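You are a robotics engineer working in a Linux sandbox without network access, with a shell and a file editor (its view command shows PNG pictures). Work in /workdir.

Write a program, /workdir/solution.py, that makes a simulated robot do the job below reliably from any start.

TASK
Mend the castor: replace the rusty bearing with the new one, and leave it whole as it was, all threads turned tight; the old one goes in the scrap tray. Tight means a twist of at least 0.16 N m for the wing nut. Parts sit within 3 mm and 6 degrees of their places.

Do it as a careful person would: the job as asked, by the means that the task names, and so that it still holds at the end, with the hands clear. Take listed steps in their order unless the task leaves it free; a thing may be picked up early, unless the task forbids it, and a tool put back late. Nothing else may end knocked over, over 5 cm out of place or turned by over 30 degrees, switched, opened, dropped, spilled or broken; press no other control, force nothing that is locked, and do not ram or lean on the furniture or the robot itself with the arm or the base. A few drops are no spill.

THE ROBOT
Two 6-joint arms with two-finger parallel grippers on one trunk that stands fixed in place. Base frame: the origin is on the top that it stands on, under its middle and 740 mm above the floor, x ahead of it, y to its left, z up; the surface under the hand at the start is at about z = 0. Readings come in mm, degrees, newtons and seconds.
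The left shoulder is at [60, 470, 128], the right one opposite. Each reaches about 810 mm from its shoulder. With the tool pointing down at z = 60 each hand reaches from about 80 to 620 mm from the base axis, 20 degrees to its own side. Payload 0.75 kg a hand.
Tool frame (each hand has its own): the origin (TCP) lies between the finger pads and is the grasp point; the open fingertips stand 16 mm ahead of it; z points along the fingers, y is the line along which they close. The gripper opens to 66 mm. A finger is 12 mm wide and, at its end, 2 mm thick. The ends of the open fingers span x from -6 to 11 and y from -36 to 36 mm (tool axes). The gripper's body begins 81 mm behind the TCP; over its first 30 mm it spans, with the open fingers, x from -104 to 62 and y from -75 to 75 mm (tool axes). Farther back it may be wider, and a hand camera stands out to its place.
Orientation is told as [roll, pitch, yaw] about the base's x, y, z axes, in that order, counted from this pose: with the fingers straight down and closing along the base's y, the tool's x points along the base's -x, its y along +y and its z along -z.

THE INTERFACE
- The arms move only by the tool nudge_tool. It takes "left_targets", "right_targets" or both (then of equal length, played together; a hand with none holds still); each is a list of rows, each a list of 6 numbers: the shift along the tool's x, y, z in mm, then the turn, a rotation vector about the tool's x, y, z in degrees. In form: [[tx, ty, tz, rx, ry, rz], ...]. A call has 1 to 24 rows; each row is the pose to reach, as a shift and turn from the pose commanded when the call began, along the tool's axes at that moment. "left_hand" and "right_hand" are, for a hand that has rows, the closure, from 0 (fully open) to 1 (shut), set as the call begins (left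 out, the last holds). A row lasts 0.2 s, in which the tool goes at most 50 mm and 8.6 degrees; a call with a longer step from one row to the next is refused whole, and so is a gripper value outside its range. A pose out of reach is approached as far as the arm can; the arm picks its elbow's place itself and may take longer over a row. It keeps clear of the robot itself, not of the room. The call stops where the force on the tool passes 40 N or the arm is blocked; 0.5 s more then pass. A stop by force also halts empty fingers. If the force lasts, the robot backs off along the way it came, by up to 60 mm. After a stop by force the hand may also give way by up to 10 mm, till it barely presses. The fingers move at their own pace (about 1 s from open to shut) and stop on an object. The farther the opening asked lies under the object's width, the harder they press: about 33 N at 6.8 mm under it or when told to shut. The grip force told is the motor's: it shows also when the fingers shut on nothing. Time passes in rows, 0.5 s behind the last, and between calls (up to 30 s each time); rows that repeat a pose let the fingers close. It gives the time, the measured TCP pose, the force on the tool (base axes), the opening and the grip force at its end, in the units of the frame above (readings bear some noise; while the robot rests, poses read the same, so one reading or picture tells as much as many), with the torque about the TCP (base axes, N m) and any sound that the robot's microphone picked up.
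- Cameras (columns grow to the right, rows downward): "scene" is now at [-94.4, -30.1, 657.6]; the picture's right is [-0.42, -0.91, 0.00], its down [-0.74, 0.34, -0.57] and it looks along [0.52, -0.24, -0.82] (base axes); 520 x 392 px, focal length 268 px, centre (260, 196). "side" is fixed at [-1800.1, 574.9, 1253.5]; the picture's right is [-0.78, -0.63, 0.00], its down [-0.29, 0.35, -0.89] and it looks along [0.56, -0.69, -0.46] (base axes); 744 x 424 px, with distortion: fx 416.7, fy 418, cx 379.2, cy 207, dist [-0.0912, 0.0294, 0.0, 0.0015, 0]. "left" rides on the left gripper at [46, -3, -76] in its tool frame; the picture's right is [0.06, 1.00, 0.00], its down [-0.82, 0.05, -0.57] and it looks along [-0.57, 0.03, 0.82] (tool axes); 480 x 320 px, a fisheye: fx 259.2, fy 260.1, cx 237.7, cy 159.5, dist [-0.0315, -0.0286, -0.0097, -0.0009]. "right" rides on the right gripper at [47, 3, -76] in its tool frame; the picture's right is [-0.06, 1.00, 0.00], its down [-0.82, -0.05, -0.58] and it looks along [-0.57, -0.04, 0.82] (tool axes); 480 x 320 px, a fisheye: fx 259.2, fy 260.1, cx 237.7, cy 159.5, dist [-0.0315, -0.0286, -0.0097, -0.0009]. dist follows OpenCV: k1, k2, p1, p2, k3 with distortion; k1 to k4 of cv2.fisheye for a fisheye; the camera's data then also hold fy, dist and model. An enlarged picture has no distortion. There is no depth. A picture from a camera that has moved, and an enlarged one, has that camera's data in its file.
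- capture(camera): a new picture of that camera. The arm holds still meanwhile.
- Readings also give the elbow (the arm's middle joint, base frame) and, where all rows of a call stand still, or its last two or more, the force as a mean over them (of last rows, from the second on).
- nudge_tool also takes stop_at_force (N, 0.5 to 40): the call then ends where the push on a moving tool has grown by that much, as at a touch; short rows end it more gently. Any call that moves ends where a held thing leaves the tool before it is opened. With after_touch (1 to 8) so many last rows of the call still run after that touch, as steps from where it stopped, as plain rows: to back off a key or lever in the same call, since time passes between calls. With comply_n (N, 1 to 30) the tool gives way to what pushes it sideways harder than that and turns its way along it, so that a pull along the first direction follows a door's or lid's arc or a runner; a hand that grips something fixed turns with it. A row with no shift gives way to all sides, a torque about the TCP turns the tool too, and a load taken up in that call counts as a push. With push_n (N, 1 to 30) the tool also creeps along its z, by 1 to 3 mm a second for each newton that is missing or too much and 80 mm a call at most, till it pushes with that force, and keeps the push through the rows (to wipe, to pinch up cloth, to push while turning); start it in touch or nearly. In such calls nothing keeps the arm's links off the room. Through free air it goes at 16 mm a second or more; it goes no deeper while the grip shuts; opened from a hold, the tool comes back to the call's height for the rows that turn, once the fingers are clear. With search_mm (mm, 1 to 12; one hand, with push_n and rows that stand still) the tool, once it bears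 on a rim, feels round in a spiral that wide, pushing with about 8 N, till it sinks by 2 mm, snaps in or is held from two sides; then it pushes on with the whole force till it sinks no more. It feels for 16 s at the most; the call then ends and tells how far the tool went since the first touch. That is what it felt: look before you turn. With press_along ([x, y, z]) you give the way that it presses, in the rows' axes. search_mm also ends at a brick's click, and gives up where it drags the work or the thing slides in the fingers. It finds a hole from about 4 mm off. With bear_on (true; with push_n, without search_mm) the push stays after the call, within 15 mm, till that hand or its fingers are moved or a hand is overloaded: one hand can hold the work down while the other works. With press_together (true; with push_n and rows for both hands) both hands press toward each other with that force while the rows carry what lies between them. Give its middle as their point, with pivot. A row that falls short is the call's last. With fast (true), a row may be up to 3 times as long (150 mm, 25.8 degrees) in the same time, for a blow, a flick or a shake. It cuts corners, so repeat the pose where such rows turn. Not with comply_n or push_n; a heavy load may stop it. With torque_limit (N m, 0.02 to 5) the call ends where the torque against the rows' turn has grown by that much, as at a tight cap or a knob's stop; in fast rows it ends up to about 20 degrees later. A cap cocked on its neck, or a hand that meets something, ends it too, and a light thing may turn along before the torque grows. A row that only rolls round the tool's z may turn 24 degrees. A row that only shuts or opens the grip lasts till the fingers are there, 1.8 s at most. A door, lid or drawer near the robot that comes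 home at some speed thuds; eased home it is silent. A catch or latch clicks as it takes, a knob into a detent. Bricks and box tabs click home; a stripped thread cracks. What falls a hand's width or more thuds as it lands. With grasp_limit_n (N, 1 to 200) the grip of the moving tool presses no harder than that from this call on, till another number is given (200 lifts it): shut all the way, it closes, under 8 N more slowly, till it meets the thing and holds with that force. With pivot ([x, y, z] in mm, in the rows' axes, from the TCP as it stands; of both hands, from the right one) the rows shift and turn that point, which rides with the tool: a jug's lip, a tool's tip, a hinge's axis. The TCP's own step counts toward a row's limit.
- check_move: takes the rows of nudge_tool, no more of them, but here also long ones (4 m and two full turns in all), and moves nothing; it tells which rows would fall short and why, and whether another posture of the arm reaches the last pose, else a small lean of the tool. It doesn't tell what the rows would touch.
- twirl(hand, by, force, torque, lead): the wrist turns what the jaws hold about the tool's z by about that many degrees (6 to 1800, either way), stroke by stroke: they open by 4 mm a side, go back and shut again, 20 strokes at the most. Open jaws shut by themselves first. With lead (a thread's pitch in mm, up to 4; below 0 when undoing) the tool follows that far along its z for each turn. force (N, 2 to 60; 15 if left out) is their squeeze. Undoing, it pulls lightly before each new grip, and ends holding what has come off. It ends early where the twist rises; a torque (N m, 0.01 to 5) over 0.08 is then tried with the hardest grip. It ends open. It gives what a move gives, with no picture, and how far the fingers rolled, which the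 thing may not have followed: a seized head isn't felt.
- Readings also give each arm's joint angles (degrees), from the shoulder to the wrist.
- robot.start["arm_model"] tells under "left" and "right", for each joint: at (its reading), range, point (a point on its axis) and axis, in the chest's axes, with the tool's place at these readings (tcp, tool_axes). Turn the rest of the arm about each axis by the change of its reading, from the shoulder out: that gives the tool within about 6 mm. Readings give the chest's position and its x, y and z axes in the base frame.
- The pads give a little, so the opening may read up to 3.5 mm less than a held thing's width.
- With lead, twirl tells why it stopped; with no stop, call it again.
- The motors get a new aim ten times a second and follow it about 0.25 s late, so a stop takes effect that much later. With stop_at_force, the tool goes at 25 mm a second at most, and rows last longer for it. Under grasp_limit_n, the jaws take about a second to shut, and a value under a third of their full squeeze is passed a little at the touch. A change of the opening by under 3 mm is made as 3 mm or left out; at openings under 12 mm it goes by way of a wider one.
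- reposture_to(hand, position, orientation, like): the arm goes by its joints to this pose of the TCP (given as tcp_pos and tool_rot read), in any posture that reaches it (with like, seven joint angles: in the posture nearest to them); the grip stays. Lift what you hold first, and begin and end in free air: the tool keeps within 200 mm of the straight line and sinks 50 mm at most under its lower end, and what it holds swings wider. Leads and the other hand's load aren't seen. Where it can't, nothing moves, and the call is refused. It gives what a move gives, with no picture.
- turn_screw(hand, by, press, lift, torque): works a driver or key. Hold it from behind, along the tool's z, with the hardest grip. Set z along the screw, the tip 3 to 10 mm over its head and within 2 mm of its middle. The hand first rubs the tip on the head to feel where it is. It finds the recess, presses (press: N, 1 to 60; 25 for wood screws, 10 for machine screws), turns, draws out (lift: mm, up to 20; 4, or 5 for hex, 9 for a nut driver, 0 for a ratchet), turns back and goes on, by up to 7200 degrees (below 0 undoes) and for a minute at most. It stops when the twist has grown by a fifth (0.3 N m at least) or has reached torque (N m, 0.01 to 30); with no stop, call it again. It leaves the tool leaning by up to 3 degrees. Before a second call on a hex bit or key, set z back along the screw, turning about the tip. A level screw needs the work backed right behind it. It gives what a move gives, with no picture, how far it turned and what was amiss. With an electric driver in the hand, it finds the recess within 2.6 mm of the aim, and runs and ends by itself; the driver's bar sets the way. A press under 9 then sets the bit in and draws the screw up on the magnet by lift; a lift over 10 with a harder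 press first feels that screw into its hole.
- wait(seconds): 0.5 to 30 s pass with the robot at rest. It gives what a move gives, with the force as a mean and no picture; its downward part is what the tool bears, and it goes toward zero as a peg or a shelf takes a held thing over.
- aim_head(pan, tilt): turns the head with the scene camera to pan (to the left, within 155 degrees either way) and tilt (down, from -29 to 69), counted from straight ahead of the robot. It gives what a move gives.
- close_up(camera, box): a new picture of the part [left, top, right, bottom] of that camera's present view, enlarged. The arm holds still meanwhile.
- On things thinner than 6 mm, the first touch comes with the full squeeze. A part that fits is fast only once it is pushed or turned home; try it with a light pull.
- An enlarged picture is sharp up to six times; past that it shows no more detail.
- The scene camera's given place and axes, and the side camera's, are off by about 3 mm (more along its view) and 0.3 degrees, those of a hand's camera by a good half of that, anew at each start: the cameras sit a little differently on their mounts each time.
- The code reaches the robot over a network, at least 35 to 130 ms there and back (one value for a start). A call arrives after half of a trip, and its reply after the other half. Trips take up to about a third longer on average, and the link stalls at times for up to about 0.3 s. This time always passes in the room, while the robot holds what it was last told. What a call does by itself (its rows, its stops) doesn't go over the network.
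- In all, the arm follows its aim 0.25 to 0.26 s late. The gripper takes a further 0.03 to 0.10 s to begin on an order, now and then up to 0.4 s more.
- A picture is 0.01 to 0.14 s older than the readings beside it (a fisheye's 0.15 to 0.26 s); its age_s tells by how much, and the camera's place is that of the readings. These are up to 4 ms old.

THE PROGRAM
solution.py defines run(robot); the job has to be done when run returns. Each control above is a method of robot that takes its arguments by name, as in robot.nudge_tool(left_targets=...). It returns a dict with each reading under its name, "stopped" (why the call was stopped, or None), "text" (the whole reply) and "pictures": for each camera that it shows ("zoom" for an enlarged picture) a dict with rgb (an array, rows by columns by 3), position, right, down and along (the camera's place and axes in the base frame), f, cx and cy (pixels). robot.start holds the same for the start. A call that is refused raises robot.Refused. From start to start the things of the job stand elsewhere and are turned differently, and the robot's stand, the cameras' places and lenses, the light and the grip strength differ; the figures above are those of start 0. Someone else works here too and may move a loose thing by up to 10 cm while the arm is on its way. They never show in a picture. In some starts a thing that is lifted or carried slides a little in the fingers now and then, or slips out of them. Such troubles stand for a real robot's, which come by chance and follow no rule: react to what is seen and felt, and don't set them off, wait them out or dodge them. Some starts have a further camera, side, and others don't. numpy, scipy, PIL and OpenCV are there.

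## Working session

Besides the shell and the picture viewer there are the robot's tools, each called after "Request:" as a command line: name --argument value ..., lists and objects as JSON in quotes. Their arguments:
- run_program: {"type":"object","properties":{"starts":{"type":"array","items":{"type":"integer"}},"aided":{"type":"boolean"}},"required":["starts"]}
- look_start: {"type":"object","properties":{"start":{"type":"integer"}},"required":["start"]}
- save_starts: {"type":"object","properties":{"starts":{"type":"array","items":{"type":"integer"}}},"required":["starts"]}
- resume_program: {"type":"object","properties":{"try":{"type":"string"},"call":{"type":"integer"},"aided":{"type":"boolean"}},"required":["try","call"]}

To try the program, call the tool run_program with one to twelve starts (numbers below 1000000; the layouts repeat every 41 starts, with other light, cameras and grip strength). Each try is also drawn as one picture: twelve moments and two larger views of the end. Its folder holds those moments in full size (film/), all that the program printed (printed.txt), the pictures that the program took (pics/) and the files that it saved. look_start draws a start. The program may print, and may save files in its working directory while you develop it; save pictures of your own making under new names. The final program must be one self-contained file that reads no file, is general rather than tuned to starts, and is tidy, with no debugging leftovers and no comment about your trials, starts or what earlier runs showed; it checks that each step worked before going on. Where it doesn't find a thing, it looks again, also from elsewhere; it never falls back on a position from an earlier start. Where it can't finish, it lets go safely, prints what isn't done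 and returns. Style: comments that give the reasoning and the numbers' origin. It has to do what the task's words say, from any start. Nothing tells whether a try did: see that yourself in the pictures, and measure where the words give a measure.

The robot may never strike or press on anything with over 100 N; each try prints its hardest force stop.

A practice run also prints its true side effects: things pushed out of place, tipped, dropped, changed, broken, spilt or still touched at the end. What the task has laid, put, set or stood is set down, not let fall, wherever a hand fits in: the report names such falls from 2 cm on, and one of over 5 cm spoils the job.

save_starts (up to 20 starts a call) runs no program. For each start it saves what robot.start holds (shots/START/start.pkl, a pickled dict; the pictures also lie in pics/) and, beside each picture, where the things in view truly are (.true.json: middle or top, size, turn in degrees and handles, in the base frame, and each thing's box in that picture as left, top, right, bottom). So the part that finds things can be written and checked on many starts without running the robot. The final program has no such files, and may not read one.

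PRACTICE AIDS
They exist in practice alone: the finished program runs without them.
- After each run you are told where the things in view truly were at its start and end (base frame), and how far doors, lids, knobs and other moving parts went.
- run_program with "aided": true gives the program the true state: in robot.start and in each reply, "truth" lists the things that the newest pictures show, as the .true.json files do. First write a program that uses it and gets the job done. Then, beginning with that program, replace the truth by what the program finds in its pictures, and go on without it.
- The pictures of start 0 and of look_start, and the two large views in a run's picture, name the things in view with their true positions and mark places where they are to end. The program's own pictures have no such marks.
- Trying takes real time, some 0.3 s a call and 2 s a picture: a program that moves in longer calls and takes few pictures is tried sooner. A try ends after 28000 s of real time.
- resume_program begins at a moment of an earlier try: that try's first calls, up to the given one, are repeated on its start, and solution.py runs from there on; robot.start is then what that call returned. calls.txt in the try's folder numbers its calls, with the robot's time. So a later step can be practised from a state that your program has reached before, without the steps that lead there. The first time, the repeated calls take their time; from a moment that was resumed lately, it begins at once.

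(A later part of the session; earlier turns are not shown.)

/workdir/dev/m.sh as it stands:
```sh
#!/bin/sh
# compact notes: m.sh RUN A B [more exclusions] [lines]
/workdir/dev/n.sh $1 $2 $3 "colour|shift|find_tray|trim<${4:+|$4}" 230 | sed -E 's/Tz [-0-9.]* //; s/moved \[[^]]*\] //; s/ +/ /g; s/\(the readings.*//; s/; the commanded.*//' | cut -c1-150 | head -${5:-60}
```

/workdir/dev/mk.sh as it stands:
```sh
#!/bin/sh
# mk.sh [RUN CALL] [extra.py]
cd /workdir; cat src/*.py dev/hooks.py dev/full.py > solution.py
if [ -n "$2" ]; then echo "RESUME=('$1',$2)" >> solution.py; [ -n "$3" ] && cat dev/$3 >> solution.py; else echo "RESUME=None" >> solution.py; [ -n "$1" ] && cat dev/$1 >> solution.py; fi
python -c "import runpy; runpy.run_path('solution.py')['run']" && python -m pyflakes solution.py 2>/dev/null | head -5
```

View /tmp/a.png

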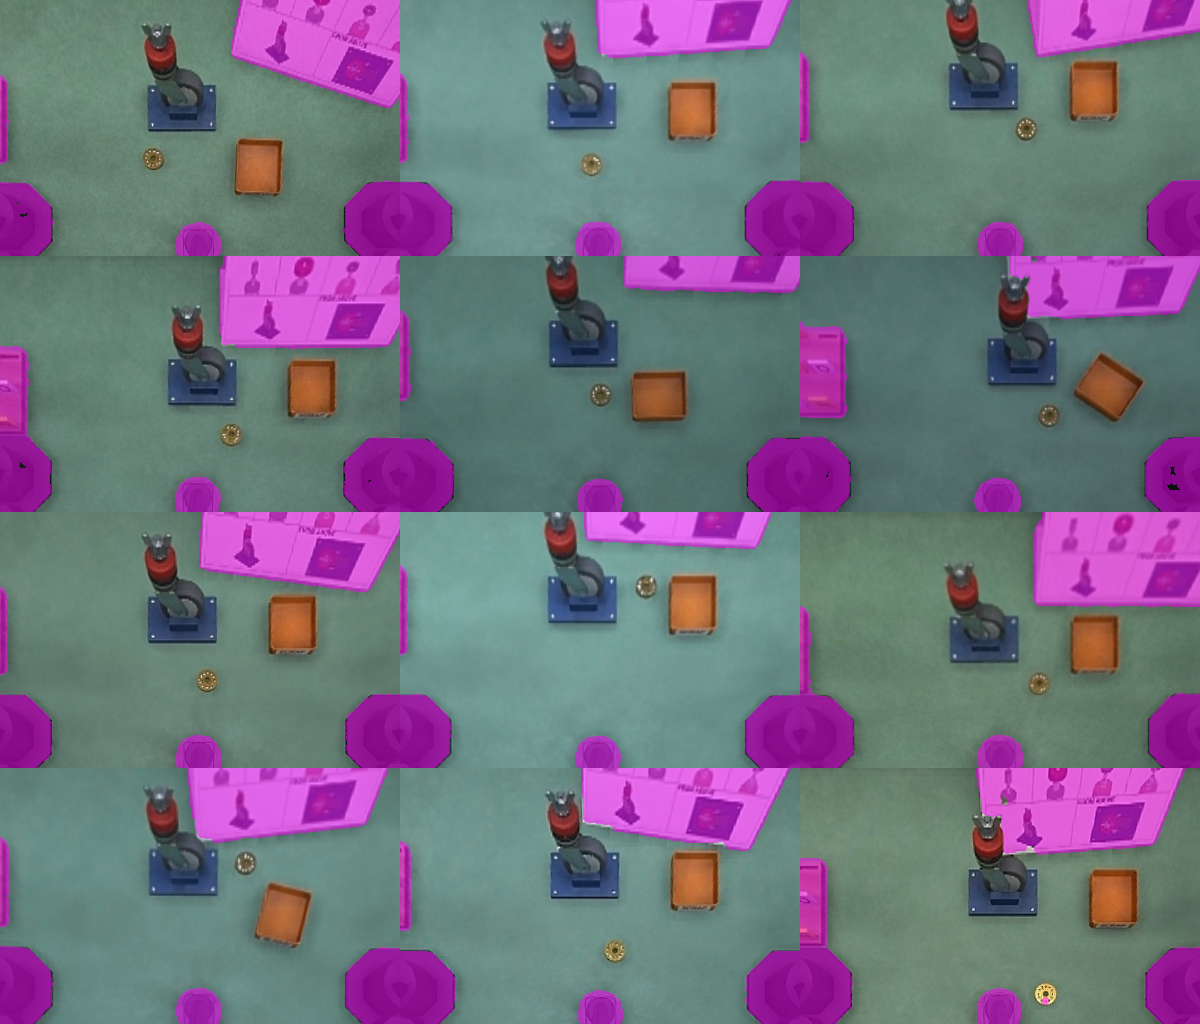

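```bash
cd /workdir; python /tmp/r.py | sed -n '/-----/,$p' | grep -v "fit q" | tail -3; ls runs/082_start330/pics | grep png | tr '\n' ' ' | sed 's/_zoom.png//g'
```

```text
[120, -12.5, 17]
  like True [0.05 0.08 4.45] 0.4444444444444444 0.5555555555555556
(np.float64(0.7092511013215859), array([137.07, -15.74,   9.71]), array([0., 1., 0.]))
000_left.png 000_right.png 000_scene.png 000_side.png 005_scene.png 006 007 008 011 014 016 021 029 037 047 058 066 080 089 102 110 122 131 144 157 169 185 192 195 198 206 210 217 220 224 234 239 245 247 251 257 261 268 272 276 285 289 296 299 301 316 323 326 332 352_left.png 359 366 369 372 383 390 395 398 410 415 417 422 450 452 466 469 471 483 488 493 503 506 509 519 524 530 535 540 544 546 553 564_scene.png 565 566 568 570 576 581 586 590 592 599 610_scene.png 611 612 614 616 623 628 633 637 639 646 657_scene.png 658 659 661 664 674 679 688 691 694 704_scene.png 705 706 709 711 723 733_scene.png 734 735 737 740 751 756 764 767 770 781 786 792 800 803 805 814 819 825 830 835 842 846 848 856 860 865 869 871 880 887 893 899 906 914 920 926 933 940 946 954 962 969 974_scene.png 975 976 
```

```bash
cd /workdir; cat > /tmp/mt.py <<'EOF'
import cv2,numpy as np,sys,glob
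d=glob.glob('/workdir/runs/%s*/pics/'%sys.argv[1])[0]; T=[]; C=5
for n in sys.argv[2:]:
    im=cv2.imread(glob.glob(d+n+'_*.png')[0]); im=cv2.resize(im,(256,256)); cv2.putText(im,n,(4,16),0,.5,(0,255,255),1); T.append(im)
T+= [T[0]*0]*(-len(T)%C)
cv2.imwrite('/tmp/a.png',np.vstack([np.hstack(T[i:i+C]) for i in range(0,len(T),C)]))
EOF
python /tmp/mt.py 082_start330 519 524 530 535 540 544 546 553 566 568 570 576 581 586 590 592 599 612 616 623
```

```text
(no output)
```

View /tmp/a.png

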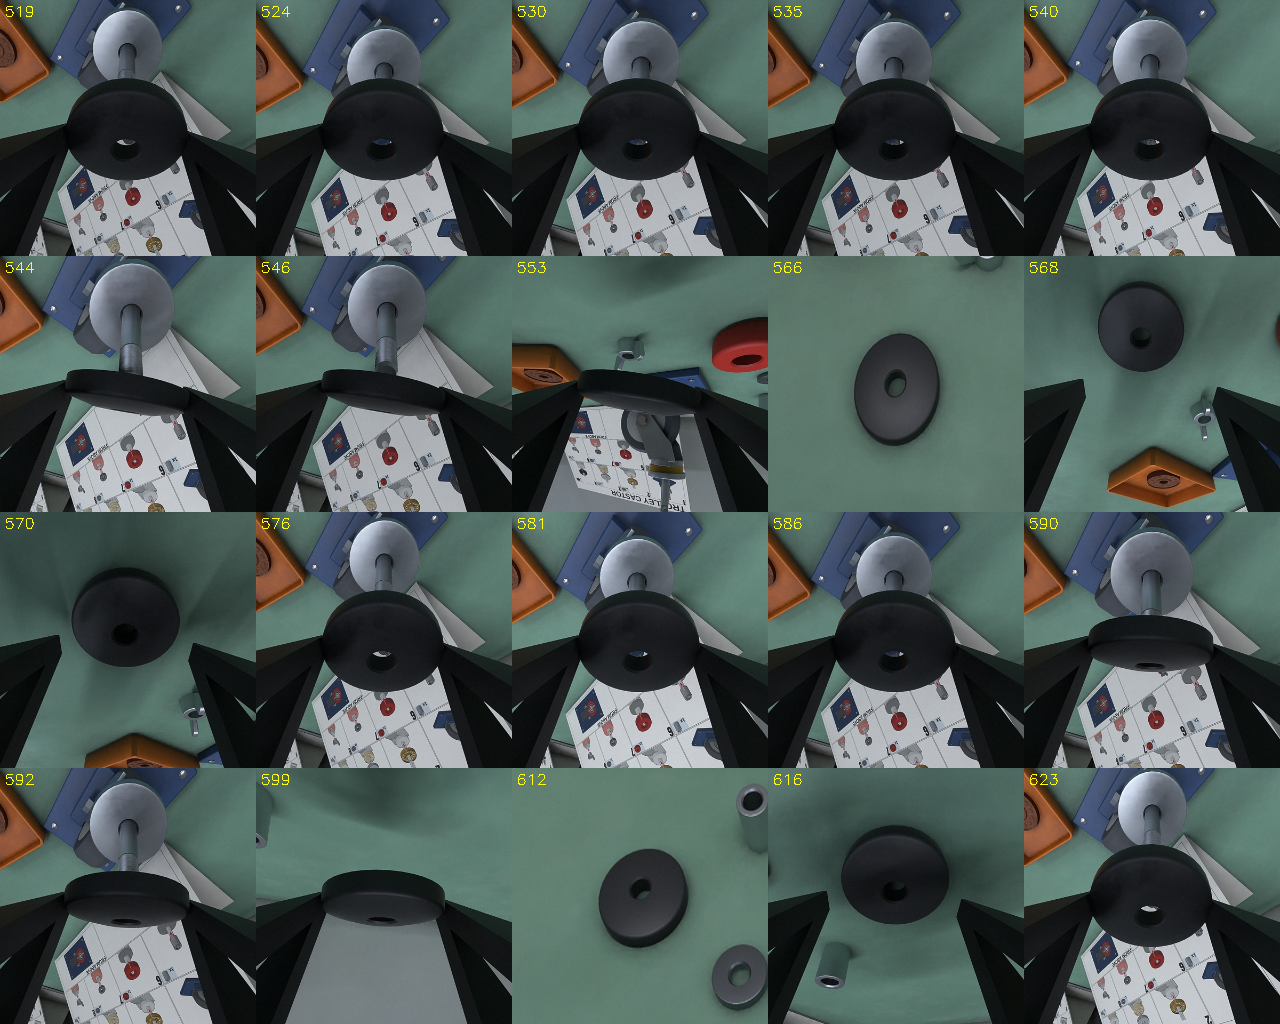

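```bash
cd /workdir; dev/mk.sh; cp -r src dev/src_bak9
```

```text
(no output)
```

Request:
run_program --starts '[330,336,340,341,342,343,344,345,346,347,348,349]' --aided true

```text
start 330: the program ran to its end; ended at 1241 s after 755 calls; force stops 0; side effects: none; picture: runs/083_start330/film.png
truly, at the start (base frame, mm): new bearing middle [378.0, -104.0, 5.0], turned 12.0 degrees; top race middle [350.0, 70.0, 141.0], turned -90.0 degrees; dust cover middle [350.0, 70.0, 151.0], turned -90.0 degrees; steel sleeve middle [350.0, 70.0, 172.0], turned -90.0 degrees; red bumper middle [350.0, 70.0, 168.0], turned -90.0 degrees; thick washer middle [350.0, 70.0, 190.0], turned -90.0 degrees; wing nut middle [350.0, 70.0, 206.0], turned -90.0 degrees; rusty bearing middle [350.0, 70.0, 133.0], turned -90.0 degrees; castor scrap top [232.0, -83.0, 4.0], turned 68.0 degrees; valve ball middle [410.0, -650.0, 44.0], turned -90.0 degrees; green pump head middle [277.0, -660.0, 14.0], turned -90.0 degrees; pump spring middle [410.0, -705.0, 34.0], turned -90.0 degrees; screw collar middle [290.0, -745.0, 14.0], turned -90.0 degrees; draining block middle [410.0, -735.0, 20.0], turned -90.0 degrees; pump plunger middle [410.0, -760.0, 41.0], turned -90.0 degrees; scrap tray middle [232.0, -83.0, 14.0], turned 68.0 degrees
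truly, at the end (base frame, mm): new bearing middle [350.0, 69.0, 133.0], turned 140.0 degrees; top race middle [350.0, 70.0, 141.0], turned -100.0 degrees; dust cover middle [350.0, 70.0, 151.0], turned -97.0 degrees; steel sleeve middle [350.0, 71.0, 172.0], turned -102.0 degrees; red bumper middle [350.0, 71.0, 168.0], turned -91.0 degrees; thick washer middle [350.0, 71.0, 190.0], turned -89.0 degrees; wing nut middle [350.0, 70.0, 206.0], turned 124.0 degrees; rusty bearing middle [230.0, -79.0, 9.0], turned 159.0 degrees; castor scrap top [224.0, -78.0, 4.0], turned 67.0 degrees; rupee tile middle [235.0, 515.0, 29.0], turned -90.0 degrees; letter o tile middle [320.0, 515.0, 29.0], turned -90.0 degrees; letter y tile middle [235.0, 585.0, 29.0], turned -90.0 degrees; figure nine tile middle [320.0, 585.0, 29.0], turned -90.0 degrees; tile stand middle [320.0, 585.0, 8.0], turned -90.0 degrees; figure one tile middle [405.0, 585.0, 29.0], turned -90.0 degrees; letter p tile middle [235.0, 655.0, 29.0], turned -90.0 degrees
Putting the top race on the castor: the top race isn't under the hand
Putting the top race on the castor: the top race has left the fingers
The castor is mended, and the rusty bearing lies in the scrap tray.
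left [] calls 755 pics 135 real 1152 cpu 47

start 336: the program ran to its end; ended at 1140 s after 688 calls; force stops 1, the hardest at 50 N; side effects: none; picture: runs/083_start336/film.png
truly, at the start (base frame, mm): new bearing middle [231.0, 91.0, 5.0], turned -177.0 degrees; top race middle [350.0, 70.0, 141.0], turned -90.0 degrees; dust cover middle [350.0, 70.0, 151.0], turned -90.0 degrees; steel sleeve middle [350.0, 70.0, 172.0], turned -90.0 degrees; red bumper middle [350.0, 70.0, 168.0], turned -90.0 degrees; thick washer middle [350.0, 70.0, 190.0], turned -90.0 degrees; wing nut middle [350.0, 70.0, 206.0], turned -90.0 degrees; rusty bearing middle [350.0, 70.0, 133.0], turned -90.0 degrees; castor scrap top [330.0, -230.0, 4.0], turned -90.0 degrees; letter o tile middle [320.0, 515.0, 29.0], turned -90.0 degrees; rupee tile middle [235.0, 515.0, 29.0], turned -90.0 degrees; figure nine tile middle [320.0, 585.0, 29.0], turned -90.0 degrees; letter y tile middle [235.0, 585.0, 29.0], turned -90.0 degrees; figure one tile middle [405.0, 585.0, 29.0], turned -90.0 degrees; tile stand middle [320.0, 585.0, 8.0], turned -90.0 degrees; letter i tile middle [320.0, 655.0, 29.0], turned -90.0 degrees
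truly, at the end (base frame, mm): new bearing middle [350.0, 70.0, 133.0], turned -165.0 degrees; top race middle [349.0, 70.0, 141.0], turned -89.0 degrees; dust cover middle [350.0, 70.0, 151.0], turned -75.0 degrees; steel sleeve middle [350.0, 71.0, 172.0], turned -106.0 degrees; red bumper middle [349.0, 71.0, 168.0], turned -89.0 degrees; thick washer middle [350.0, 71.0, 190.0], turned -96.0 degrees; wing nut middle [350.0, 70.0, 206.0], turned 120.0 degrees; rusty bearing middle [325.0, -230.0, 9.0], turned -167.0 degrees; castor scrap top [328.0, -230.0, 4.0], turned -90.0 degrees; rupee tile middle [235.0, 515.0, 29.0], turned -90.0 degrees; letter o tile middle [320.0, 515.0, 29.0], turned -90.0 degrees; letter y tile middle [235.0, 585.0, 29.0], turned -90.0 degrees; scrap tray middle [328.0, -230.0, 14.0], turned -90.0 degrees; figure nine tile middle [320.0, 585.0, 29.0], turned -90.0 degrees; tile stand middle [320.0, 585.0, 8.0], turned -90.0 degrees; figure one tile middle [405.0, 585.0, 29.0], turned -90.0 degrees
Putting the steel sleeve on the castor: the steel sleeve has left the fingers
Putting the steel sleeve on the castor: stopped in row 3 (left hand): the force on the tool passed its limit at 50 N (the readings are from after the stop); the commanded pose is now the measured one
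The castor is mended, and the rusty bearing lies in the scrap tray.
left [] calls 688 pics 130 real 1091 cpu 58

start 340: the program ran to its end; ended at 1095 s after 708 calls; force stops 0; side effects: none; picture: runs/083_start340/film.png
truly, at the start (base frame, mm): new bearing middle [136.0, -169.0, 5.0], turned 174.0 degrees; top race middle [300.0, 20.0, 141.0], turned -90.0 degrees; dust cover middle [300.0, 20.0, 151.0], turned -90.0 degrees; steel sleeve middle [300.0, 20.0, 172.0], turned -90.0 degrees; red bumper middle [300.0, 20.0, 168.0], turned -90.0 degrees; thick washer middle [300.0, 20.0, 190.0], turned -90.0 degrees; wing nut middle [300.0, 20.0, 206.0], turned -90.0 degrees; rusty bearing middle [300.0, 20.0, 133.0], turned -90.0 degrees; castor scrap top [302.0, -206.0, 4.0], turned 121.0 degrees; letter o tile middle [270.0, 465.0, 29.0], turned -90.0 degrees; figure nine tile middle [270.0, 535.0, 29.0], turned -90.0 degrees; figure one tile middle [355.0, 535.0, 29.0], turned -90.0 degrees; rupee tile middle [185.0, 465.0, 29.0], turned -90.0 degrees; letter y tile middle [185.0, 535.0, 29.0], turned -90.0 degrees; scrap tray middle [302.0, -206.0, 14.0], turned 121.0 degrees; letter i tile middle [270.0, 605.0, 29.0], turned -90.0 degrees
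truly, at the end (base frame, mm): new bearing middle [301.0, 19.0, 133.0], turned -165.0 degrees; top race middle [300.0, 21.0, 141.0], turned -91.0 degrees; dust cover middle [300.0, 21.0, 151.0], turned -91.0 degrees; steel sleeve middle [300.0, 21.0, 172.0], turned -91.0 degrees; red bumper middle [300.0, 21.0, 168.0], turned -91.0 degrees; thick washer middle [300.0, 21.0, 190.0], turned -95.0 degrees; wing nut middle [300.0, 20.0, 206.0], turned 114.0 degrees; rusty bearing middle [308.0, -211.0, 9.0], turned 96.0 degrees; castor scrap top [307.0, -211.0, 4.0], turned 120.0 degrees; letter o tile middle [270.0, 465.0, 29.0], turned -90.0 degrees; rupee tile middle [185.0, 465.0, 29.0], turned -90.0 degrees; figure nine tile middle [270.0, 535.0, 29.0], turned -90.0 degrees; letter y tile middle [185.0, 535.0, 29.0], turned -90.0 degrees; figure one tile middle [355.0, 535.0, 29.0], turned -90.0 degrees; tile stand middle [270.0, 535.0, 8.0], turned -90.0 degrees; scrap tray middle [307.0, -211.0, 14.0], turned 120.0 degrees
The castor is mended, and the rusty bearing lies in the scrap tray.
left [] calls 708 pics 124 real 1019 cpu 43

start 341: the program ran to its end; ended at 1162 s after 706 calls; force stops 0; side effects: none; picture: runs/083_start341/film.png
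truly, at the start (base frame, mm): new bearing middle [116.0, 50.0, 5.0], turned 70.0 degrees; top race middle [350.0, 70.0, 141.0], turned -90.0 degrees; dust cover middle [350.0, 70.0, 151.0], turned -90.0 degrees; steel sleeve middle [350.0, 70.0, 172.0], turned -90.0 degrees; red bumper middle [350.0, 70.0, 168.0], turned -90.0 degrees; thick washer middle [350.0, 70.0, 190.0], turned -90.0 degrees; wing nut middle [350.0, 70.0, 206.0], turned -90.0 degrees; rusty bearing middle [350.0, 70.0, 133.0], turned -90.0 degrees; castor scrap top [330.0, -230.0, 4.0], turned -90.0 degrees; letter o tile middle [320.0, 515.0, 29.0], turned -90.0 degrees; rupee tile middle [235.0, 515.0, 29.0], turned -90.0 degrees; figure nine tile middle [320.0, 585.0, 29.0], turned -90.0 degrees; letter y tile middle [235.0, 585.0, 29.0], turned -90.0 degrees; figure one tile middle [405.0, 585.0, 29.0], turned -90.0 degrees; tile stand middle [320.0, 585.0, 8.0], turned -90.0 degrees; letter i tile middle [320.0, 655.0, 29.0], turned -90.0 degrees
truly, at the end (base frame, mm): new bearing middle [350.0, 69.0, 133.0], turned 115.0 degrees; top race middle [350.0, 71.0, 141.0], turned -114.0 degrees; dust cover middle [350.0, 71.0, 151.0], turned -83.0 degrees; steel sleeve middle [349.0, 70.0, 172.0], turned -76.0 degrees; red bumper middle [349.0, 70.0, 168.0], turned -91.0 degrees; thick washer middle [349.0, 70.0, 190.0], turned -90.0 degrees; wing nut middle [350.0, 70.0, 206.0], turned 125.0 degrees; rusty bearing middle [333.0, -238.0, 9.0], turned 152.0 degrees; castor scrap top [335.0, -236.0, 4.0], turned -90.0 degrees; rupee tile middle [235.0, 515.0, 29.0], turned -90.0 degrees; letter o tile middle [320.0, 515.0, 29.0], turned -90.0 degrees; letter y tile middle [235.0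, 585.0, 29.0], turned -90.0 degrees; scrap tray middle [335.0, -236.0, 14.0], turned -90.0 degrees; figure nine tile middle [320.0, 585.0, 29.0], turned -90.0 degrees; tile stand middle [320.0, 585.0, 8.0], turned -90.0 degrees; figure one tile middle [405.0, 585.0, 29.0], turned -90.0 degrees
Putting the top race on the castor: the top race isn't under the hand
Putting the top race on the castor: the top race has left the fingers
The castor is mended, and the rusty bearing lies in the scrap tray.
left [] calls 706 pics 133 real 1047 cpu 65

start 342: the program ran to its end; ended at 1260 s after 726 calls; force stops 0; side effects: none; picture: runs/083_start342/film.png
truly, at the start (base frame, mm): new bearing middle [184.0, -38.0, 5.0], turned 145.0 degrees; top race middle [300.0, 20.0, 141.0], turned -90.0 degrees; dust cover middle [300.0, 20.0, 151.0], turned -90.0 degrees; steel sleeve middle [300.0, 20.0, 172.0], turned -90.0 degrees; red bumper middle [300.0, 20.0, 168.0], turned -90.0 degrees; thick washer middle [300.0, 20.0, 190.0], turned -90.0 degrees; wing nut middle [300.0, 20.0, 206.0], turned -90.0 degrees; rusty bearing middle [300.0, 20.0, 133.0], turned -90.0 degrees; castor scrap top [280.0, -280.0, 4.0], turned -90.0 degrees; letter o tile middle [270.0, 465.0, 29.0], turned -90.0 degrees; figure nine tile middle [270.0, 535.0, 29.0], turned -90.0 degrees; figure one tile middle [355.0, 535.0, 29.0], turned -90.0 degrees; rupee tile middle [185.0, 465.0, 29.0], turned -90.0 degrees; letter y tile middle [185.0, 535.0, 29.0], turned -90.0 degrees; letter i tile middle [270.0, 605.0, 29.0], turned -90.0 degrees; tile stand middle [270.0, 535.0, 8.0], turned -90.0 degrees
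truly, at the end (base frame, mm): new bearing middle [300.0, 20.0, 133.0], turned 134.0 degrees; top race middle [300.0, 20.0, 141.0], turned -89.0 degrees; dust cover middle [300.0, 21.0, 151.0], turned -88.0 degrees; steel sleeve middle [300.0, 21.0, 172.0], turned -84.0 degrees; red bumper middle [300.0, 22.0, 168.0], turned -90.0 degrees; thick washer middle [299.0, 21.0, 190.0], turned -99.0 degrees; wing nut middle [300.0, 20.0, 206.0], turned -62.0 degrees; rusty bearing middle [275.0, -274.0, 9.0], turned 116.0 degrees; castor scrap top [280.0, -280.0, 4.0], turned -90.0 degrees; letter o tile middle [270.0, 465.0, 29.0], turned -90.0 degrees; rupee tile middle [185.0, 465.0, 29.0], turned -90.0 degrees; figure nine tile middle [270.0, 535.0, 29.0], turned -90.0 degrees; letter y tile middle [185.0, 535.0, 29.0], turned -90.0 degrees; scrap tray middle [280.0, -280.0, 14.0], turned -90.0 degrees; figure one tile middle [355.0, 535.0, 29.0], turned -90.0 degrees; tile stand middle [270.0, 535.0, 8.0], turned -90.0 degrees
Putting the top race on the castor: the top race can't be lined up
Putting the wing nut on the castor: the wing nut isn't on the stem
The castor is mended, and the rusty bearing lies in the scrap tray.
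left [] calls 726 pics 131 real 1216 cpu 110

start 343: the program ran to its end; ended at 1284 s after 780 calls; force stops 0; side effects: none; picture: runs/083_start343/film.png
truly, at the start (base frame, mm): new bearing middle [154.0, -48.0, 5.0], turned 122.0 degrees; top race middle [300.0, 20.0, 141.0], turned -90.0 degrees; dust cover middle [300.0, 20.0, 151.0], turned -90.0 degrees; red bumper middle [300.0, 20.0, 168.0], turned -90.0 degrees; thick washer middle [300.0, 20.0, 190.0], turned -90.0 degrees; wing nut middle [300.0, 20.0, 206.0], turned -90.0 degrees; rusty bearing middle [300.0, 20.0, 133.0], turned -90.0 degrees; castor scrap top [280.0, -280.0, 4.0], turned -90.0 degrees; letter o tile middle [270.0, 465.0, 29.0], turned -90.0 degrees; figure nine tile middle [270.0, 535.0, 29.0], turned -90.0 degrees; figure one tile middle [355.0, 535.0, 29.0], turned -90.0 degrees; rupee tile middle [185.0, 465.0, 29.0], turned -90.0 degrees; letter y tile middle [185.0, 535.0, 29.0], turned -90.0 degrees; letter i tile middle [270.0, 605.0, 29.0], turned -90.0 degrees; tile stand middle [270.0, 535.0, 8.0], turned -90.0 degrees; letter p tile middle [185.0, 605.0, 29.0], turned -90.0 degrees
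truly, at the end (base frame, mm): new bearing middle [300.0, 20.0, 133.0], turned 134.0 degrees; top race middle [300.0, 20.0, 141.0], turned -85.0 degrees; dust cover middle [300.0, 21.0, 151.0], turned -78.0 degrees; red bumper middle [299.0, 20.0, 168.0], turned -90.0 degrees; thick washer middle [299.0, 21.0, 190.0], turned -97.0 degrees; wing nut middle [300.0, 20.0, 206.0], turned 119.0 degrees; rusty bearing middle [278.0, -282.0, 9.0], turned -179.0 degrees; castor scrap top [280.0, -280.0, 4.0], turned -90.0 degrees; letter o tile middle [270.0, 465.0, 29.0], turned -90.0 degrees; rupee tile middle [185.0, 465.0, 29.0], turned -90.0 degrees; figure nine tile middle [270.0, 535.0, 29.0], turned -90.0 degrees; letter y tile middle [185.0, 535.0, 29.0], turned -90.0 degrees; scrap tray middle [280.0, -280.0, 14.0], turned -90.0 degrees; tile stand middle [270.0, 535.0, 8.0], turned -90.0 degrees; figure one tile middle [355.0, 535.0, 29.0], turned -90.0 degrees; letter i tile middle [270.0, 605.0, 29.0], turned -90.0 degrees
Putting the red bumper aside: the red bumper has left the fingers
The castor is mended, and the rusty bearing lies in the scrap tray.
left [] calls 780 pics 134 real 1248 cpu 61

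start 344: the program ran to its end; ended at 1103 s after 692 calls; force stops 0; side effects: none; picture: runs/083_start344/film.png
truly, at the start (base frame, mm): new bearing middle [178.0, -24.0, 5.0], turned -37.0 degrees; top race middle [300.0, 70.0, 141.0], turned -90.0 degrees; dust cover middle [300.0, 70.0, 151.0], turned -90.0 degrees; red bumper middle [300.0, 70.0, 168.0], turned -90.0 degrees; thick washer middle [300.0, 70.0, 190.0], turned -90.0 degrees; wing nut middle [300.0, 70.0, 206.0], turned -90.0 degrees; rusty bearing middle [300.0, 70.0, 133.0], turned -90.0 degrees; castor scrap top [177.0, -197.0, 4.0], turned 62.0 degrees; valve ball middle [360.0, -650.0, 44.0], turned -90.0 degrees; green pump head middle [227.0, -660.0, 14.0], turned -90.0 degrees; leaflet middle [470.0, -234.0, 133.0], turned -98.0 degrees; pump spring middle [360.0, -705.0, 34.0], turned -90.0 degrees; draining block middle [360.0, -735.0, 20.0], turned -90.0 degrees; pump plunger middle [360.0, -760.0, 41.0], turned -90.0 degrees; screw collar middle [240.0, -745.0, 14.0], turned -90.0 degrees; scrap tray middle [177.0, -197.0, 14.0], turned 62.0 degrees
truly, at the end (base frame, mm): new bearing middle [300.0, 69.0, 133.0], turned -17.0 degrees; top race middle [300.0, 71.0, 141.0], turned -89.0 degrees; dust cover middle [299.0, 71.0, 151.0], turned -90.0 degrees; red bumper middle [300.0, 71.0, 168.0], turned -90.0 degrees; thick washer middle [300.0, 71.0, 190.0], turned -98.0 degrees; wing nut middle [300.0, 70.0, 206.0], turned -63.0 degrees; rusty bearing middle [186.0, -197.0, 9.0], turned 138.0 degrees; castor scrap top [182.0, -199.0, 4.0], turned 63.0 degrees; letter o tile middle [270.0, 515.0, 29.0], turned -90.0 degrees; rupee tile middle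 [185.0, 515.0, 29.0], turned -90.0 degrees; leaflet middle [470.0, -234.0, 133.0], turned -98.0 degrees; figure nine tile middle [270.0, 585.0, 29.0], turned -90.0 degrees; letter y tile middle [185.0, 585.0, 29.0], turned -90.0 degrees; scrap tray middle [182.0, -199.0, 14.0], turned 63.0 degrees; figure one tile middle [355.0, 585.0, 29.0], turned -90.0 degrees; tile stand middle [270.0, 585.0, 8.0], turned -90.0 degrees
The castor is mended, and the rusty bearing lies in the scrap tray.
left [] calls 692 pics 125 real 1030 cpu 44

start 345: the program ran to its end; ended at 1181 s after 706 calls; force stops 0; side effects: none; picture: runs/083_start345/film.png
truly, at the start (base frame, mm): new bearing middle [275.0, -222.0, 5.0], turned 163.0 degrees; top race middle [350.0, -30.0, 141.0], turned -90.0 degrees; dust cover middle [350.0, -30.0, 151.0], turned -90.0 degrees; red bumper middle [350.0, -30.0, 168.0], turned -90.0 degrees; thick washer middle [350.0, -30.0, 190.0], turned -90.0 degrees; wing nut middle [350.0, -30.0, 206.0], turned -90.0 degrees; rusty bearing middle [350.0, -30.0, 133.0], turned -90.0 degrees; castor scrap top [330.0, -330.0, 4.0], turned -90.0 degrees; figure nine tile middle [320.0, 485.0, 29.0], turned -90.0 degrees; letter o tile middle [320.0, 415.0, 29.0], turned -90.0 degrees; letter y tile middle [235.0, 485.0, 29.0], turned -90.0 degrees; letter i tile middle [320.0, 555.0, 29.0], turned -90.0 degrees; rupee tile middle [235.0, 415.0, 29.0], turned -90.0 degrees; figure one tile middle [405.0, 485.0, 29.0], turned -90.0 degrees; letter p tile middle [235.0, 555.0, 29.0], turned -90.0 degrees; tile stand middle [320.0, 485.0, 8.0], turned -90.0 degrees
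truly, at the end (base frame, mm): new bearing middle [350.0, -29.0, 133.0], turned 138.0 degrees; top race middle [349.0, -30.0, 141.0], turned -88.0 degrees; dust cover middle [350.0, -30.0, 151.0], turned -80.0 degrees; red bumper middle [350.0, -30.0, 168.0], turned -86.0 degrees; thick washer middle [350.0, -30.0, 190.0], turned -108.0 degrees; wing nut middle [350.0, -30.0, 206.0], turned 53.0 degrees; rusty bearing middle [325.0, -329.0, 9.0], turned -18.0 degrees; castor scrap top [325.0, -326.0, 4.0], turned -90.0 degrees; rupee tile middle [235.0, 415.0, 29.0], turned -90.0 degrees; letter o tile middle [320.0, 415.0, 29.0], turned -90.0 degrees; letter y tile middle [235.0, 485.0, 29.0], turned -90.0 degrees; figure nine tile middle [320.0, 485.0, 29.0], turned -90.0 degrees; scrap tray middle [325.0, -326.0, 14.0], turned -90.0 degrees; tile stand middle [320.0, 485.0, 8.0], turned -90.0 degrees; letter p tile middle [235.0, 555.0, 29.0], turned -90.0 degrees; letter i tile middle [320.0, 555.0, 29.0], turned -90.0 degrees
The castor is mended, and the rusty bearing lies in the scrap tray.
left [] calls 706 pics 126 real 1176 cpu 45

start 346: the program ran to its end; ended at 1079 s after 658 calls; force stops 0; side effects: none; picture: runs/083_start346/film.png
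truly, at the start (base frame, mm): new bearing middle [223.0, 47.0, 5.0], turned -89.0 degrees; top race middle [350.0, 70.0, 141.0], turned -90.0 degrees; dust cover middle [350.0, 70.0, 151.0], turned -90.0 degrees; red bumper middle [350.0, 70.0, 168.0], turned -90.0 degrees; thick washer middle [350.0, 70.0, 190.0], turned -90.0 degrees; wing nut middle [350.0, 70.0, 206.0], turned -90.0 degrees; rusty bearing middle [350.0, 70.0, 133.0], turned -90.0 degrees; castor scrap top [247.0, -207.0, 4.0], turned -46.0 degrees; green pump head middle [277.0, -660.0, 14.0], turned -90.0 degrees; pump spring middle [410.0, -705.0, 34.0], turned -90.0 degrees; screw collar middle [290.0, -745.0, 14.0], turned -90.0 degrees; scrap tray middle [247.0, -207.0, 14.0], turned -46.0 degrees; draining block middle [410.0, -735.0, 20.0], turned -90.0 degrees; pump plunger middle [410.0, -760.0, 41.0], turned -90.0 degrees; leaflet middle [568.0, -199.0, 133.0], turned -89.0 degrees
truly, at the end (base frame, mm): new bearing middle [351.0, 70.0, 133.0], turned -71.0 degrees; top race middle [350.0, 71.0, 141.0], turned -92.0 degrees; dust cover middle [350.0, 70.0, 151.0], turned -80.0 degrees; red bumper middle [349.0, 70.0, 168.0], turned -91.0 degrees; thick washer middle [349.0, 70.0, 190.0], turned -88.0 degrees; wing nut middle [350.0, 70.0, 206.0], turned 126.0 degrees; rusty bearing middle [247.0, -208.0, 9.0], turned 95.0 degrees; castor scrap top [247.0, -207.0, 4.0], turned -46.0 degrees; rupee tile middle [235.0, 515.0, 29.0], turned -90.0 degrees; letter o tile middle [320.0, 515.0, 29.0], turned -90.0 degrees; letter y tile middle [235.0, 585.0, 29.0], turned -90.0 degrees; scrap tray middle [247.0, -207.0, 14.0], turned -46.0 degrees; figure nine tile middle [320.0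, 585.0, 29.0], turned -90.0 degrees; tile stand middle [320.0, 585.0, 8.0], turned -90.0 degrees; figure one tile middle [405.0, 585.0, 29.0], turned -90.0 degrees; letter p tile middle [235.0, 655.0, 29.0], turned -90.0 degrees
The castor is mended, and the rusty bearing lies in the scrap tray.
left [] calls 658 pics 123 real 1101 cpu 42

start 347: the program ran to its end; ended at 1106 s after 696 calls; force stops 0; side effects: none; picture: runs/083_start347/film.png
truly, at the start (base frame, mm): new bearing middle [213.0, -17.0, 5.0], turned -177.0 degrees; top race middle [350.0, 70.0, 141.0], turned -90.0 degrees; dust cover middle [350.0, 70.0, 151.0], turned -90.0 degrees; steel sleeve middle [350.0, 70.0, 172.0], turned -90.0 degrees; red bumper middle [350.0, 70.0, 168.0], turned -90.0 degrees; thick washer middle [350.0, 70.0, 190.0], turned -90.0 degrees; wing nut middle [350.0, 70.0, 206.0], turned -90.0 degrees; rusty bearing middle [350.0, 70.0, 133.0], turned -90.0 degrees; castor scrap top [330.0, -230.0, 4.0], turned -90.0 degrees; letter o tile middle [320.0, 515.0, 29.0], turned -90.0 degrees; rupee tile middle [235.0, 515.0, 29.0], turned -90.0 degrees; figure nine tile middle [320.0, 585.0, 29.0], turned -90.0 degrees; letter y tile middle [235.0, 585.0, 29.0], turned -90.0 degrees; figure one tile middle [405.0, 585.0, 29.0], turned -90.0 degrees; tile stand middle [320.0, 585.0, 8.0], turned -90.0 degrees; letter i tile middle [320.0, 655.0, 29.0], turned -90.0 degrees
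truly, at the end (base frame, mm): new bearing middle [350.0, 69.0, 133.0], turned -159.0 degrees; top race middle [350.0, 70.0, 141.0], turned -94.0 degrees; dust cover middle [350.0, 70.0, 151.0], turned -94.0 degrees; steel sleeve middle [350.0, 70.0, 172.0], turned -89.0 degrees; red bumper middle [349.0, 70.0, 168.0], turned -94.0 degrees; thick washer middle [350.0, 71.0, 190.0], turned -90.0 degrees; wing nut middle [350.0, 70.0, 206.0], turned 126.0 degrees; rusty bearing middle [334.0, -234.0, 9.0], turned 90.0 degrees; castor scrap top [334.0, -235.0, 4.0], turned -90.0 degrees; rupee tile middle [235.0, 515.0, 29.0], turned -90.0 degrees; letter o tile middle [320.0, 515.0, 29.0], turned -90.0 degrees; letter y tile middle [235.0, 585.0, 29.0], turned -90.0 degrees; scrap tray middle [334.0, -235.0, 14.0], turned -90.0 degrees; figure nine tile middle [320.0, 585.0, 29.0], turned -90.0 degrees; tile stand middle [320.0, 585.0, 8.0], turned -90.0 degrees; figure one tile middle [405.0, 585.0, 29.0], turned -90.0 degrees
The castor is mended, and the rusty bearing lies in the scrap tray.
left [] calls 696 pics 129 real 1137 cpu 58

start 348: the program ran to its end; ended at 1216 s after 711 calls; force stops 1, the hardest at 40 N; side effects: none; picture: runs/083_start348/film.png
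truly, at the start (base frame, mm): new bearing middle [183.0, -54.0, 5.0], turned 91.0 degrees; top race middle [400.0, 70.0, 141.0], turned -90.0 degrees; dust cover middle [400.0, 70.0, 151.0], turned -90.0 degrees; steel sleeve middle [400.0, 70.0, 172.0], turned -90.0 degrees; red bumper middle [400.0, 70.0, 168.0], turned -90.0 degrees; thick washer middle [400.0, 70.0, 190.0], turned -90.0 degrees; wing nut middle [400.0, 70.0, 206.0], turned -90.0 degrees; rusty bearing middle [400.0, 70.0, 133.0], turned -90.0 degrees; castor scrap top [380.0, -230.0, 4.0], turned -90.0 degrees; rupee tile middle [285.0, 515.0, 29.0], turned -90.0 degrees; letter o tile middle [370.0, 515.0, 29.0], turned -90.0 degrees; letter y tile middle [285.0, 585.0, 29.0], turned -90.0 degrees; figure nine tile middle [370.0, 585.0, 29.0], turned -90.0 degrees; tile stand middle [370.0, 585.0, 8.0], turned -90.0 degrees; letter p tile middle [285.0, 655.0, 29.0], turned -90.0 degrees; figure one tile middle [455.0, 585.0, 29.0], turned -90.0 degrees
truly, at the end (base frame, mm): new bearing middle [400.0, 69.0, 133.0], turned 116.0 degrees; top race middle [400.0, 70.0, 141.0], turned -93.0 degrees; dust cover middle [399.0, 70.0, 151.0], turned -70.0 degrees; red bumper middle [400.0, 70.0, 168.0], turned -92.0 degrees; thick washer middle [399.0, 70.0, 190.0], turned -81.0 degrees; wing nut middle [400.0, 70.0, 206.0], turned 129.0 degrees; rusty bearing middle [388.0, -239.0, 9.0], turned 144.0 degrees; castor scrap top [383.0, -233.0, 4.0], turned -90.0 degrees; rupee tile middle [285.0, 515.0, 29.0], turned -90.0 degrees; letter o tile middle [370.0, 515.0, 29.0], turned -90.0 degrees; letter y tile middle [285.0, 585.0, 29.0], turned -90.0 degrees; scrap tray middle [383.0, -233.0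, 14.0], turned -90.0 degrees; figure nine tile middle [370.0, 585.0, 29.0], turned -90.0 degrees; tile stand middle [370.0, 585.0, 8.0], turned -90.0 degrees; letter p tile middle [285.0, 655.0, 29.0], turned -90.0 degrees; figure one tile middle [455.0, 585.0, 29.0], turned -90.0 degrees
Putting the new bearing on the castor: stopped in row 6 (left hand): the force on the tool passed its limit at 40 N (the readings are from after the stop); the commanded pose is now the measured one
The castor is mended, and the rusty bearing lies in the scrap tray.
left [] calls 711 pics 127 real 1150 cpu 60

start 349: the program ran to its end; ended at 1154 s after 703 calls; force stops 0; side effects: none; picture: runs/083_start349/film.png
truly, at the start (base frame, mm): new bearing middle [266.0, -150.0, 5.0], turned 5.0 degrees; top race middle [300.0, 20.0, 141.0], turned -90.0 degrees; dust cover middle [300.0, 20.0, 151.0], turned -90.0 degrees; steel sleeve middle [300.0, 20.0, 172.0], turned -90.0 degrees; red bumper middle [300.0, 20.0, 168.0], turned -90.0 degrees; thick washer middle [300.0, 20.0, 190.0], turned -90.0 degrees; wing nut middle [300.0, 20.0, 206.0], turned -90.0 degrees; rusty bearing middle [300.0, 20.0, 133.0], turned -90.0 degrees; castor scrap top [127.0, -191.0, 4.0], turned -39.0 degrees; letter o tile middle [270.0, 465.0, 29.0], turned -90.0 degrees; figure nine tile middle [270.0, 535.0, 29.0], turned -90.0 degrees; figure one tile middle [355.0, 535.0, 29.0], turned -90.0 degrees; rupee tile middle [185.0, 465.0, 29.0], turned -90.0 degrees; letter y tile middle [185.0, 535.0, 29.0], turned -90.0 degrees; letter i tile middle [270.0, 605.0, 29.0], turned -90.0 degrees; tile stand middle [270.0, 535.0, 8.0], turned -90.0 degrees
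truly, at the end (base frame, mm): new bearing middle [300.0, 20.0, 133.0], turned 50.0 degrees; top race middle [300.0, 20.0, 141.0], turned -91.0 degrees; dust cover middle [299.0, 21.0, 151.0], turned -89.0 degrees; red bumper middle [301.0, 21.0, 168.0], turned -90.0 degrees; thick washer middle [299.0, 21.0, 190.0], turned -99.0 degrees; wing nut middle [300.0, 20.0, 206.0], turned 117.0 degrees; rusty bearing middle [123.0, -193.0, 9.0], turned -159.0 degrees; castor scrap top [121.0, -191.0, 4.0], turned -40.0 degrees; letter o tile middle [270.0, 465.0, 29.0], turned -90.0 degrees; rupee tile middle [185.0, 465.0, 29.0], turned -90.0 degrees; figure nine tile middle [270.0, 535.0, 29.0], turned -90.0 degrees; letter y tile middle [185.0, 535.0, 29.0], turned -90.0 degrees; figure one tile middle [355.0, 535.0, 29.0], turned -90.0 degrees; leaflet middle [499.0, -366.0, 133.0], turned -100.0 degrees; tile stand middle [270.0, 535.0, 8.0], turned -90.0 degrees; letter i tile middle [270.0, 605.0, 29.0], turned -90.0 degrees
Putting the new bearing on the castor: the new bearing isn't under the hand
Putting the new bearing on the castor: the new bearing has left the fingers
The castor is mended, and the rusty bearing lies in the scrap tray.
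left [] calls 703 pics 137 real 1093 cpu 45
```

```bash
cd /workdir; for r in 330 341 349 336 348 342; do grep -E "MISHAP" runs/083_start$r/notes.txt | cut -c1-130 | sed "s/^/$r /"; done; cat dev/n.sh
```

```text
330 [400] !! MISHAP the top race isn't under the hand pick_up<advance<persist<work
330 [417] !! MISHAP the top race has left the fingers line<lift<pick_up<advance
341 [385] !! MISHAP the top race isn't under the hand pick_up<advance<persist<work
341 [403] !! MISHAP the top race has left the fingers swing<travel<go_over_stem<put_on
349 [296] !! MISHAP the new bearing isn't under the hand pick_up<advance<persist<work
349 [330] !! MISHAP the new bearing has left the fingers swing<travel<go_over_stem<put_on
336 [420] !! MISHAP the steel sleeve has left the fingers line<lift<pick_up<advance
336 [435] !! MISHAP stopped in row 3 (left hand): the force on the tool passed its limit at 50 N (the readings are from after the stop
348 [374] !! MISHAP stopped in row 6 (left hand): the force on the tool passed its limit at 40 N (the readings are from after the stop
342 [429] !! MISHAP the top race can't be lined up poise<thread_on<put_on<advance
342 [629] !! MISHAP the wing nut isn't on the stem gauge<leave_nut<stroke<tighten
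#!/bin/sh
# n.sh RUNDIR A B [exclude]
awk -F'[][]' -v a=$2 -v b=$3 '$2>=a && $2<=b' /workdir/runs/$1*/notes.txt | grep -vE "${4:-colour|shift}" | cut -c1-${5:-185}
```

```bash
cd /workdir; dev/m.sh 083_start336 428 437 "identify" 24; echo; dev/m.sh 083_start348 366 380 "" 24; echo; dev/m.sh 083_start330 396 400 "" 12
```

```text
[428] fit 81 spot_lying<pick_up steel sleeve q 0.61 p [324.2 303.5 12.3] tilt 94.1 TRUE [345.0, 301.0, 10.0] -4.00 -90.00 90
[428] fit 81 spot_lying<pick_up steel sleeve q 0.56 p [317.7 303.2 10. ] tilt 94.9 TRUE [345.0, 301.0, 10.0] -4.00 -90.00 90
[428] fit 81 spot_lying<pick_up steel sleeve q 0.66 p [317.5 303.2 10.1] tilt 96.8 TRUE [345.0, 301.0, 10.0] -4.00 -90.00 90
[428] fit 81 spot_lying<pick_up steel sleeve q 0.70 p [317.8 303.3 11.2] tilt 97.7 TRUE [345.0, 301.0, 10.0] -4.00 -90.00 90
[428] fit 81 spot_lying<pick_up steel sleeve q 0.68 p [317.8 303.3 11.6] tilt 98.2 TRUE [345.0, 301.0, 10.0] -4.00 -90.00 90
[429] l line<reach 7 tip [338.7 304.8 31.3] F [-11. 3. 2.] gap 65.60 j7 16 
[430] fit 82 pick_up<advance steel sleeve q 0.49 p [321.6 302.3 11.6] tilt 90.0 TRUE [345.0, 301.0, 10.0] -4.00 -90.00 90
[430] fit 82 pick_up<advance steel sleeve q 0.51 p [321.6 302.2 11.1] tilt 89.8 TRUE [345.0, 301.0, 10.0] -4.00 -90.00 90
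[430] fit 82 pick_up<advance steel sleeve q 0.51 p [321.5 302.1 11. ] tilt 90.1 TRUE [345.0, 301.0, 10.0] -4.00 -90.00 90
[430] fit 82 pick_up<advance steel sleeve q 0.56 p [316.1 298.6 11.5] tilt 90.0 TRUE [345.0, 301.0, 10.0] -4.00 -90.00 90
[430] fit 82 pick_up<advance steel sleeve q 0.52 p [316.1 298.5 11.3] tilt 89.9 TRUE [345.0, 301.0, 10.0] -4.00 -90.00 90
[430] fit 82 pick_up<advance steel sleeve q 0.55 p [316.2 298.6 11.7] tilt 89.8 TRUE [345.0, 301.0, 10.0] -4.00 -90.00 90
[430] fit 82 pick_up<advance steel sleeve q 0.51 p [321.6 302.2 11.4] tilt 89.9 TRUE [345.0, 301.0, 10.0] -4.00 -90.00 90
[430] fit 82 pick_up<advance steel sleeve q 0.52 p [316.1 298.5 11.4] tilt 89.9 TRUE [345.0, 301.0, 10.0] -4.00 -90.00 90
[430] fit 82 pick_up<advance steel sleeve q 0.54 p [316. 298.5 11.3] tilt 89.9 TRUE [345.0, 301.0, 10.0] -4.00 -90.00 90
[430] fit 82 pick_up<advance steel sleeve q 0.53 p [316. 298.5 11.3] tilt 89.9 TRUE [345.0, 301.0, 10.0] -4.00 -90.00 90
[430] fit 82 pick_up<advance steel sleeve q 0.54 p [316. 298.5 11.3] tilt 89.9 TRUE [345.0, 301.0, 10.0] -4.00 -90.00 90
[430] fit 82 pick_up<advance steel sleeve q 0.57 p [316. 298.7 11.2] tilt 89.9 TRUE [345.0, 301.0, 10.0] -4.00 -90.00 90
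[430] fit 82 pick_up<advance steel sleeve q 0.55 p [316.2 298.6 11.7] tilt 89.9 TRUE [345.0, 301.0, 10.0] -4.00 -90.00 90
[431] l line<reach 3 tip [338.9 305.6 31.3] F [11. -2. -5.] gap 65.60 j7 17 
[434] l line<reach 4 tip [336.8 305.4 29. ] F [-17. 7. 31.] gap 65.60 j7 18 
[435] STOP stopped in row 3 (left hand): the force on the tool passed its limit at 50 N 
[435] !! MISHAP stopped in row 3 (left hand): the force on the tool passed its limit at 50 N 
[435] l line<reach 4 tip [337.6 305.1 28.5] F [ 1. -1. 1.] gap 65.60 j7 18 

[368] l open<press_home 1 tip [406.5 71.6 225.2] F [-13. 14. -9.] gap 32.90 j7 1 
[369] l press<force_along 14 tip [408.4 69.7 215.6] F [ 7. -10. 15.] gap 32.90 j7 1 8
[370] l press<force_along 14 tip [408.4 69.7 215.6] F [ 6. -9. 14.] gap 32.90 j7 1 8
[371] l press<force_along 14 tip [409.1 68.8 213.7] F [ 6. -9. 20.] gap 32.90 j7 1 14
[372] l press<force_along 14 tip [409.5 69. 212.9] F [ 6. -7. 29.] gap 32.90 j7 1 20
[373] l press<force_along 14 tip [409.4 69.2 212.8] F [ 6. -8. 35.] gap 32.90 j7 1 26
[374] STOP stopped in row 6 (left hand): the force on the tool passed its limit at 40 N 
[374] !! MISHAP stopped in row 6 (left hand): the force on the tool passed its limit at 40 N 
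[374] l press<force_along 14 tip [408.5 69.5 213.7] F [-8. 10. -8.] gap 32.90 j7 1 28
[375] l open<withdraw 1 tip [408.6 68.9 213.9] F [-1. 2. -0.] gap 65.90 j7 1 
[376] l roll<withdraw 1 tip [408.6 68.9 213.9] F [-2. 2. 0.] gap 65.90 j7 1 
[377] l line<withdraw 5 tip [405.4 74. 240.6] F [-1. 2. -6.] gap 65.90 j7 1 
[377] == STEP new bearing stem -> on the castor t 637 cpu 27
[378] l line<reach 5 tip [409. 71.3 224.5] F [-8. 10. -6.] gap 65.90 j7 1 
[379] fit 67 gauge<press_home new bearing q 0.90 p [404.5 74.6 202.1] tilt 14.9 TRUE [400.0, 70.0, 208.0] 195.00 116.00 15

[396] l swing<travel 8 tip [298.1 141.6 188.8] F [ 6. -9. 4.] gap 65.70 j7 -0 
[397] l swing<travel 14 tip [398.1 283.8 63. ] F [ 9. -5. -1.] gap 65.70 j7 1 
[398] fit 65 spot_lying<pick_up top race q 0.81 p [399.6 285.3 -0.1] tilt 0.2 TRUE [401.0, 283.0, 4.0] 0.00 -65.00 0
[399] l line<reach 7 tip [398.9 286.6 16.3] F [-1. 1. 2.] gap 65.70 j7 1 
[400] fit 66 pick_up<advance top race q 0.03 p [400.3 284. 0.4] tilt 0.0 TRUE [385.0, 335.0, 4.0] 0.00 -64.00 0
[400] !! MISHAP the top race isn't under the hand pick_up<advance<persist<work
```

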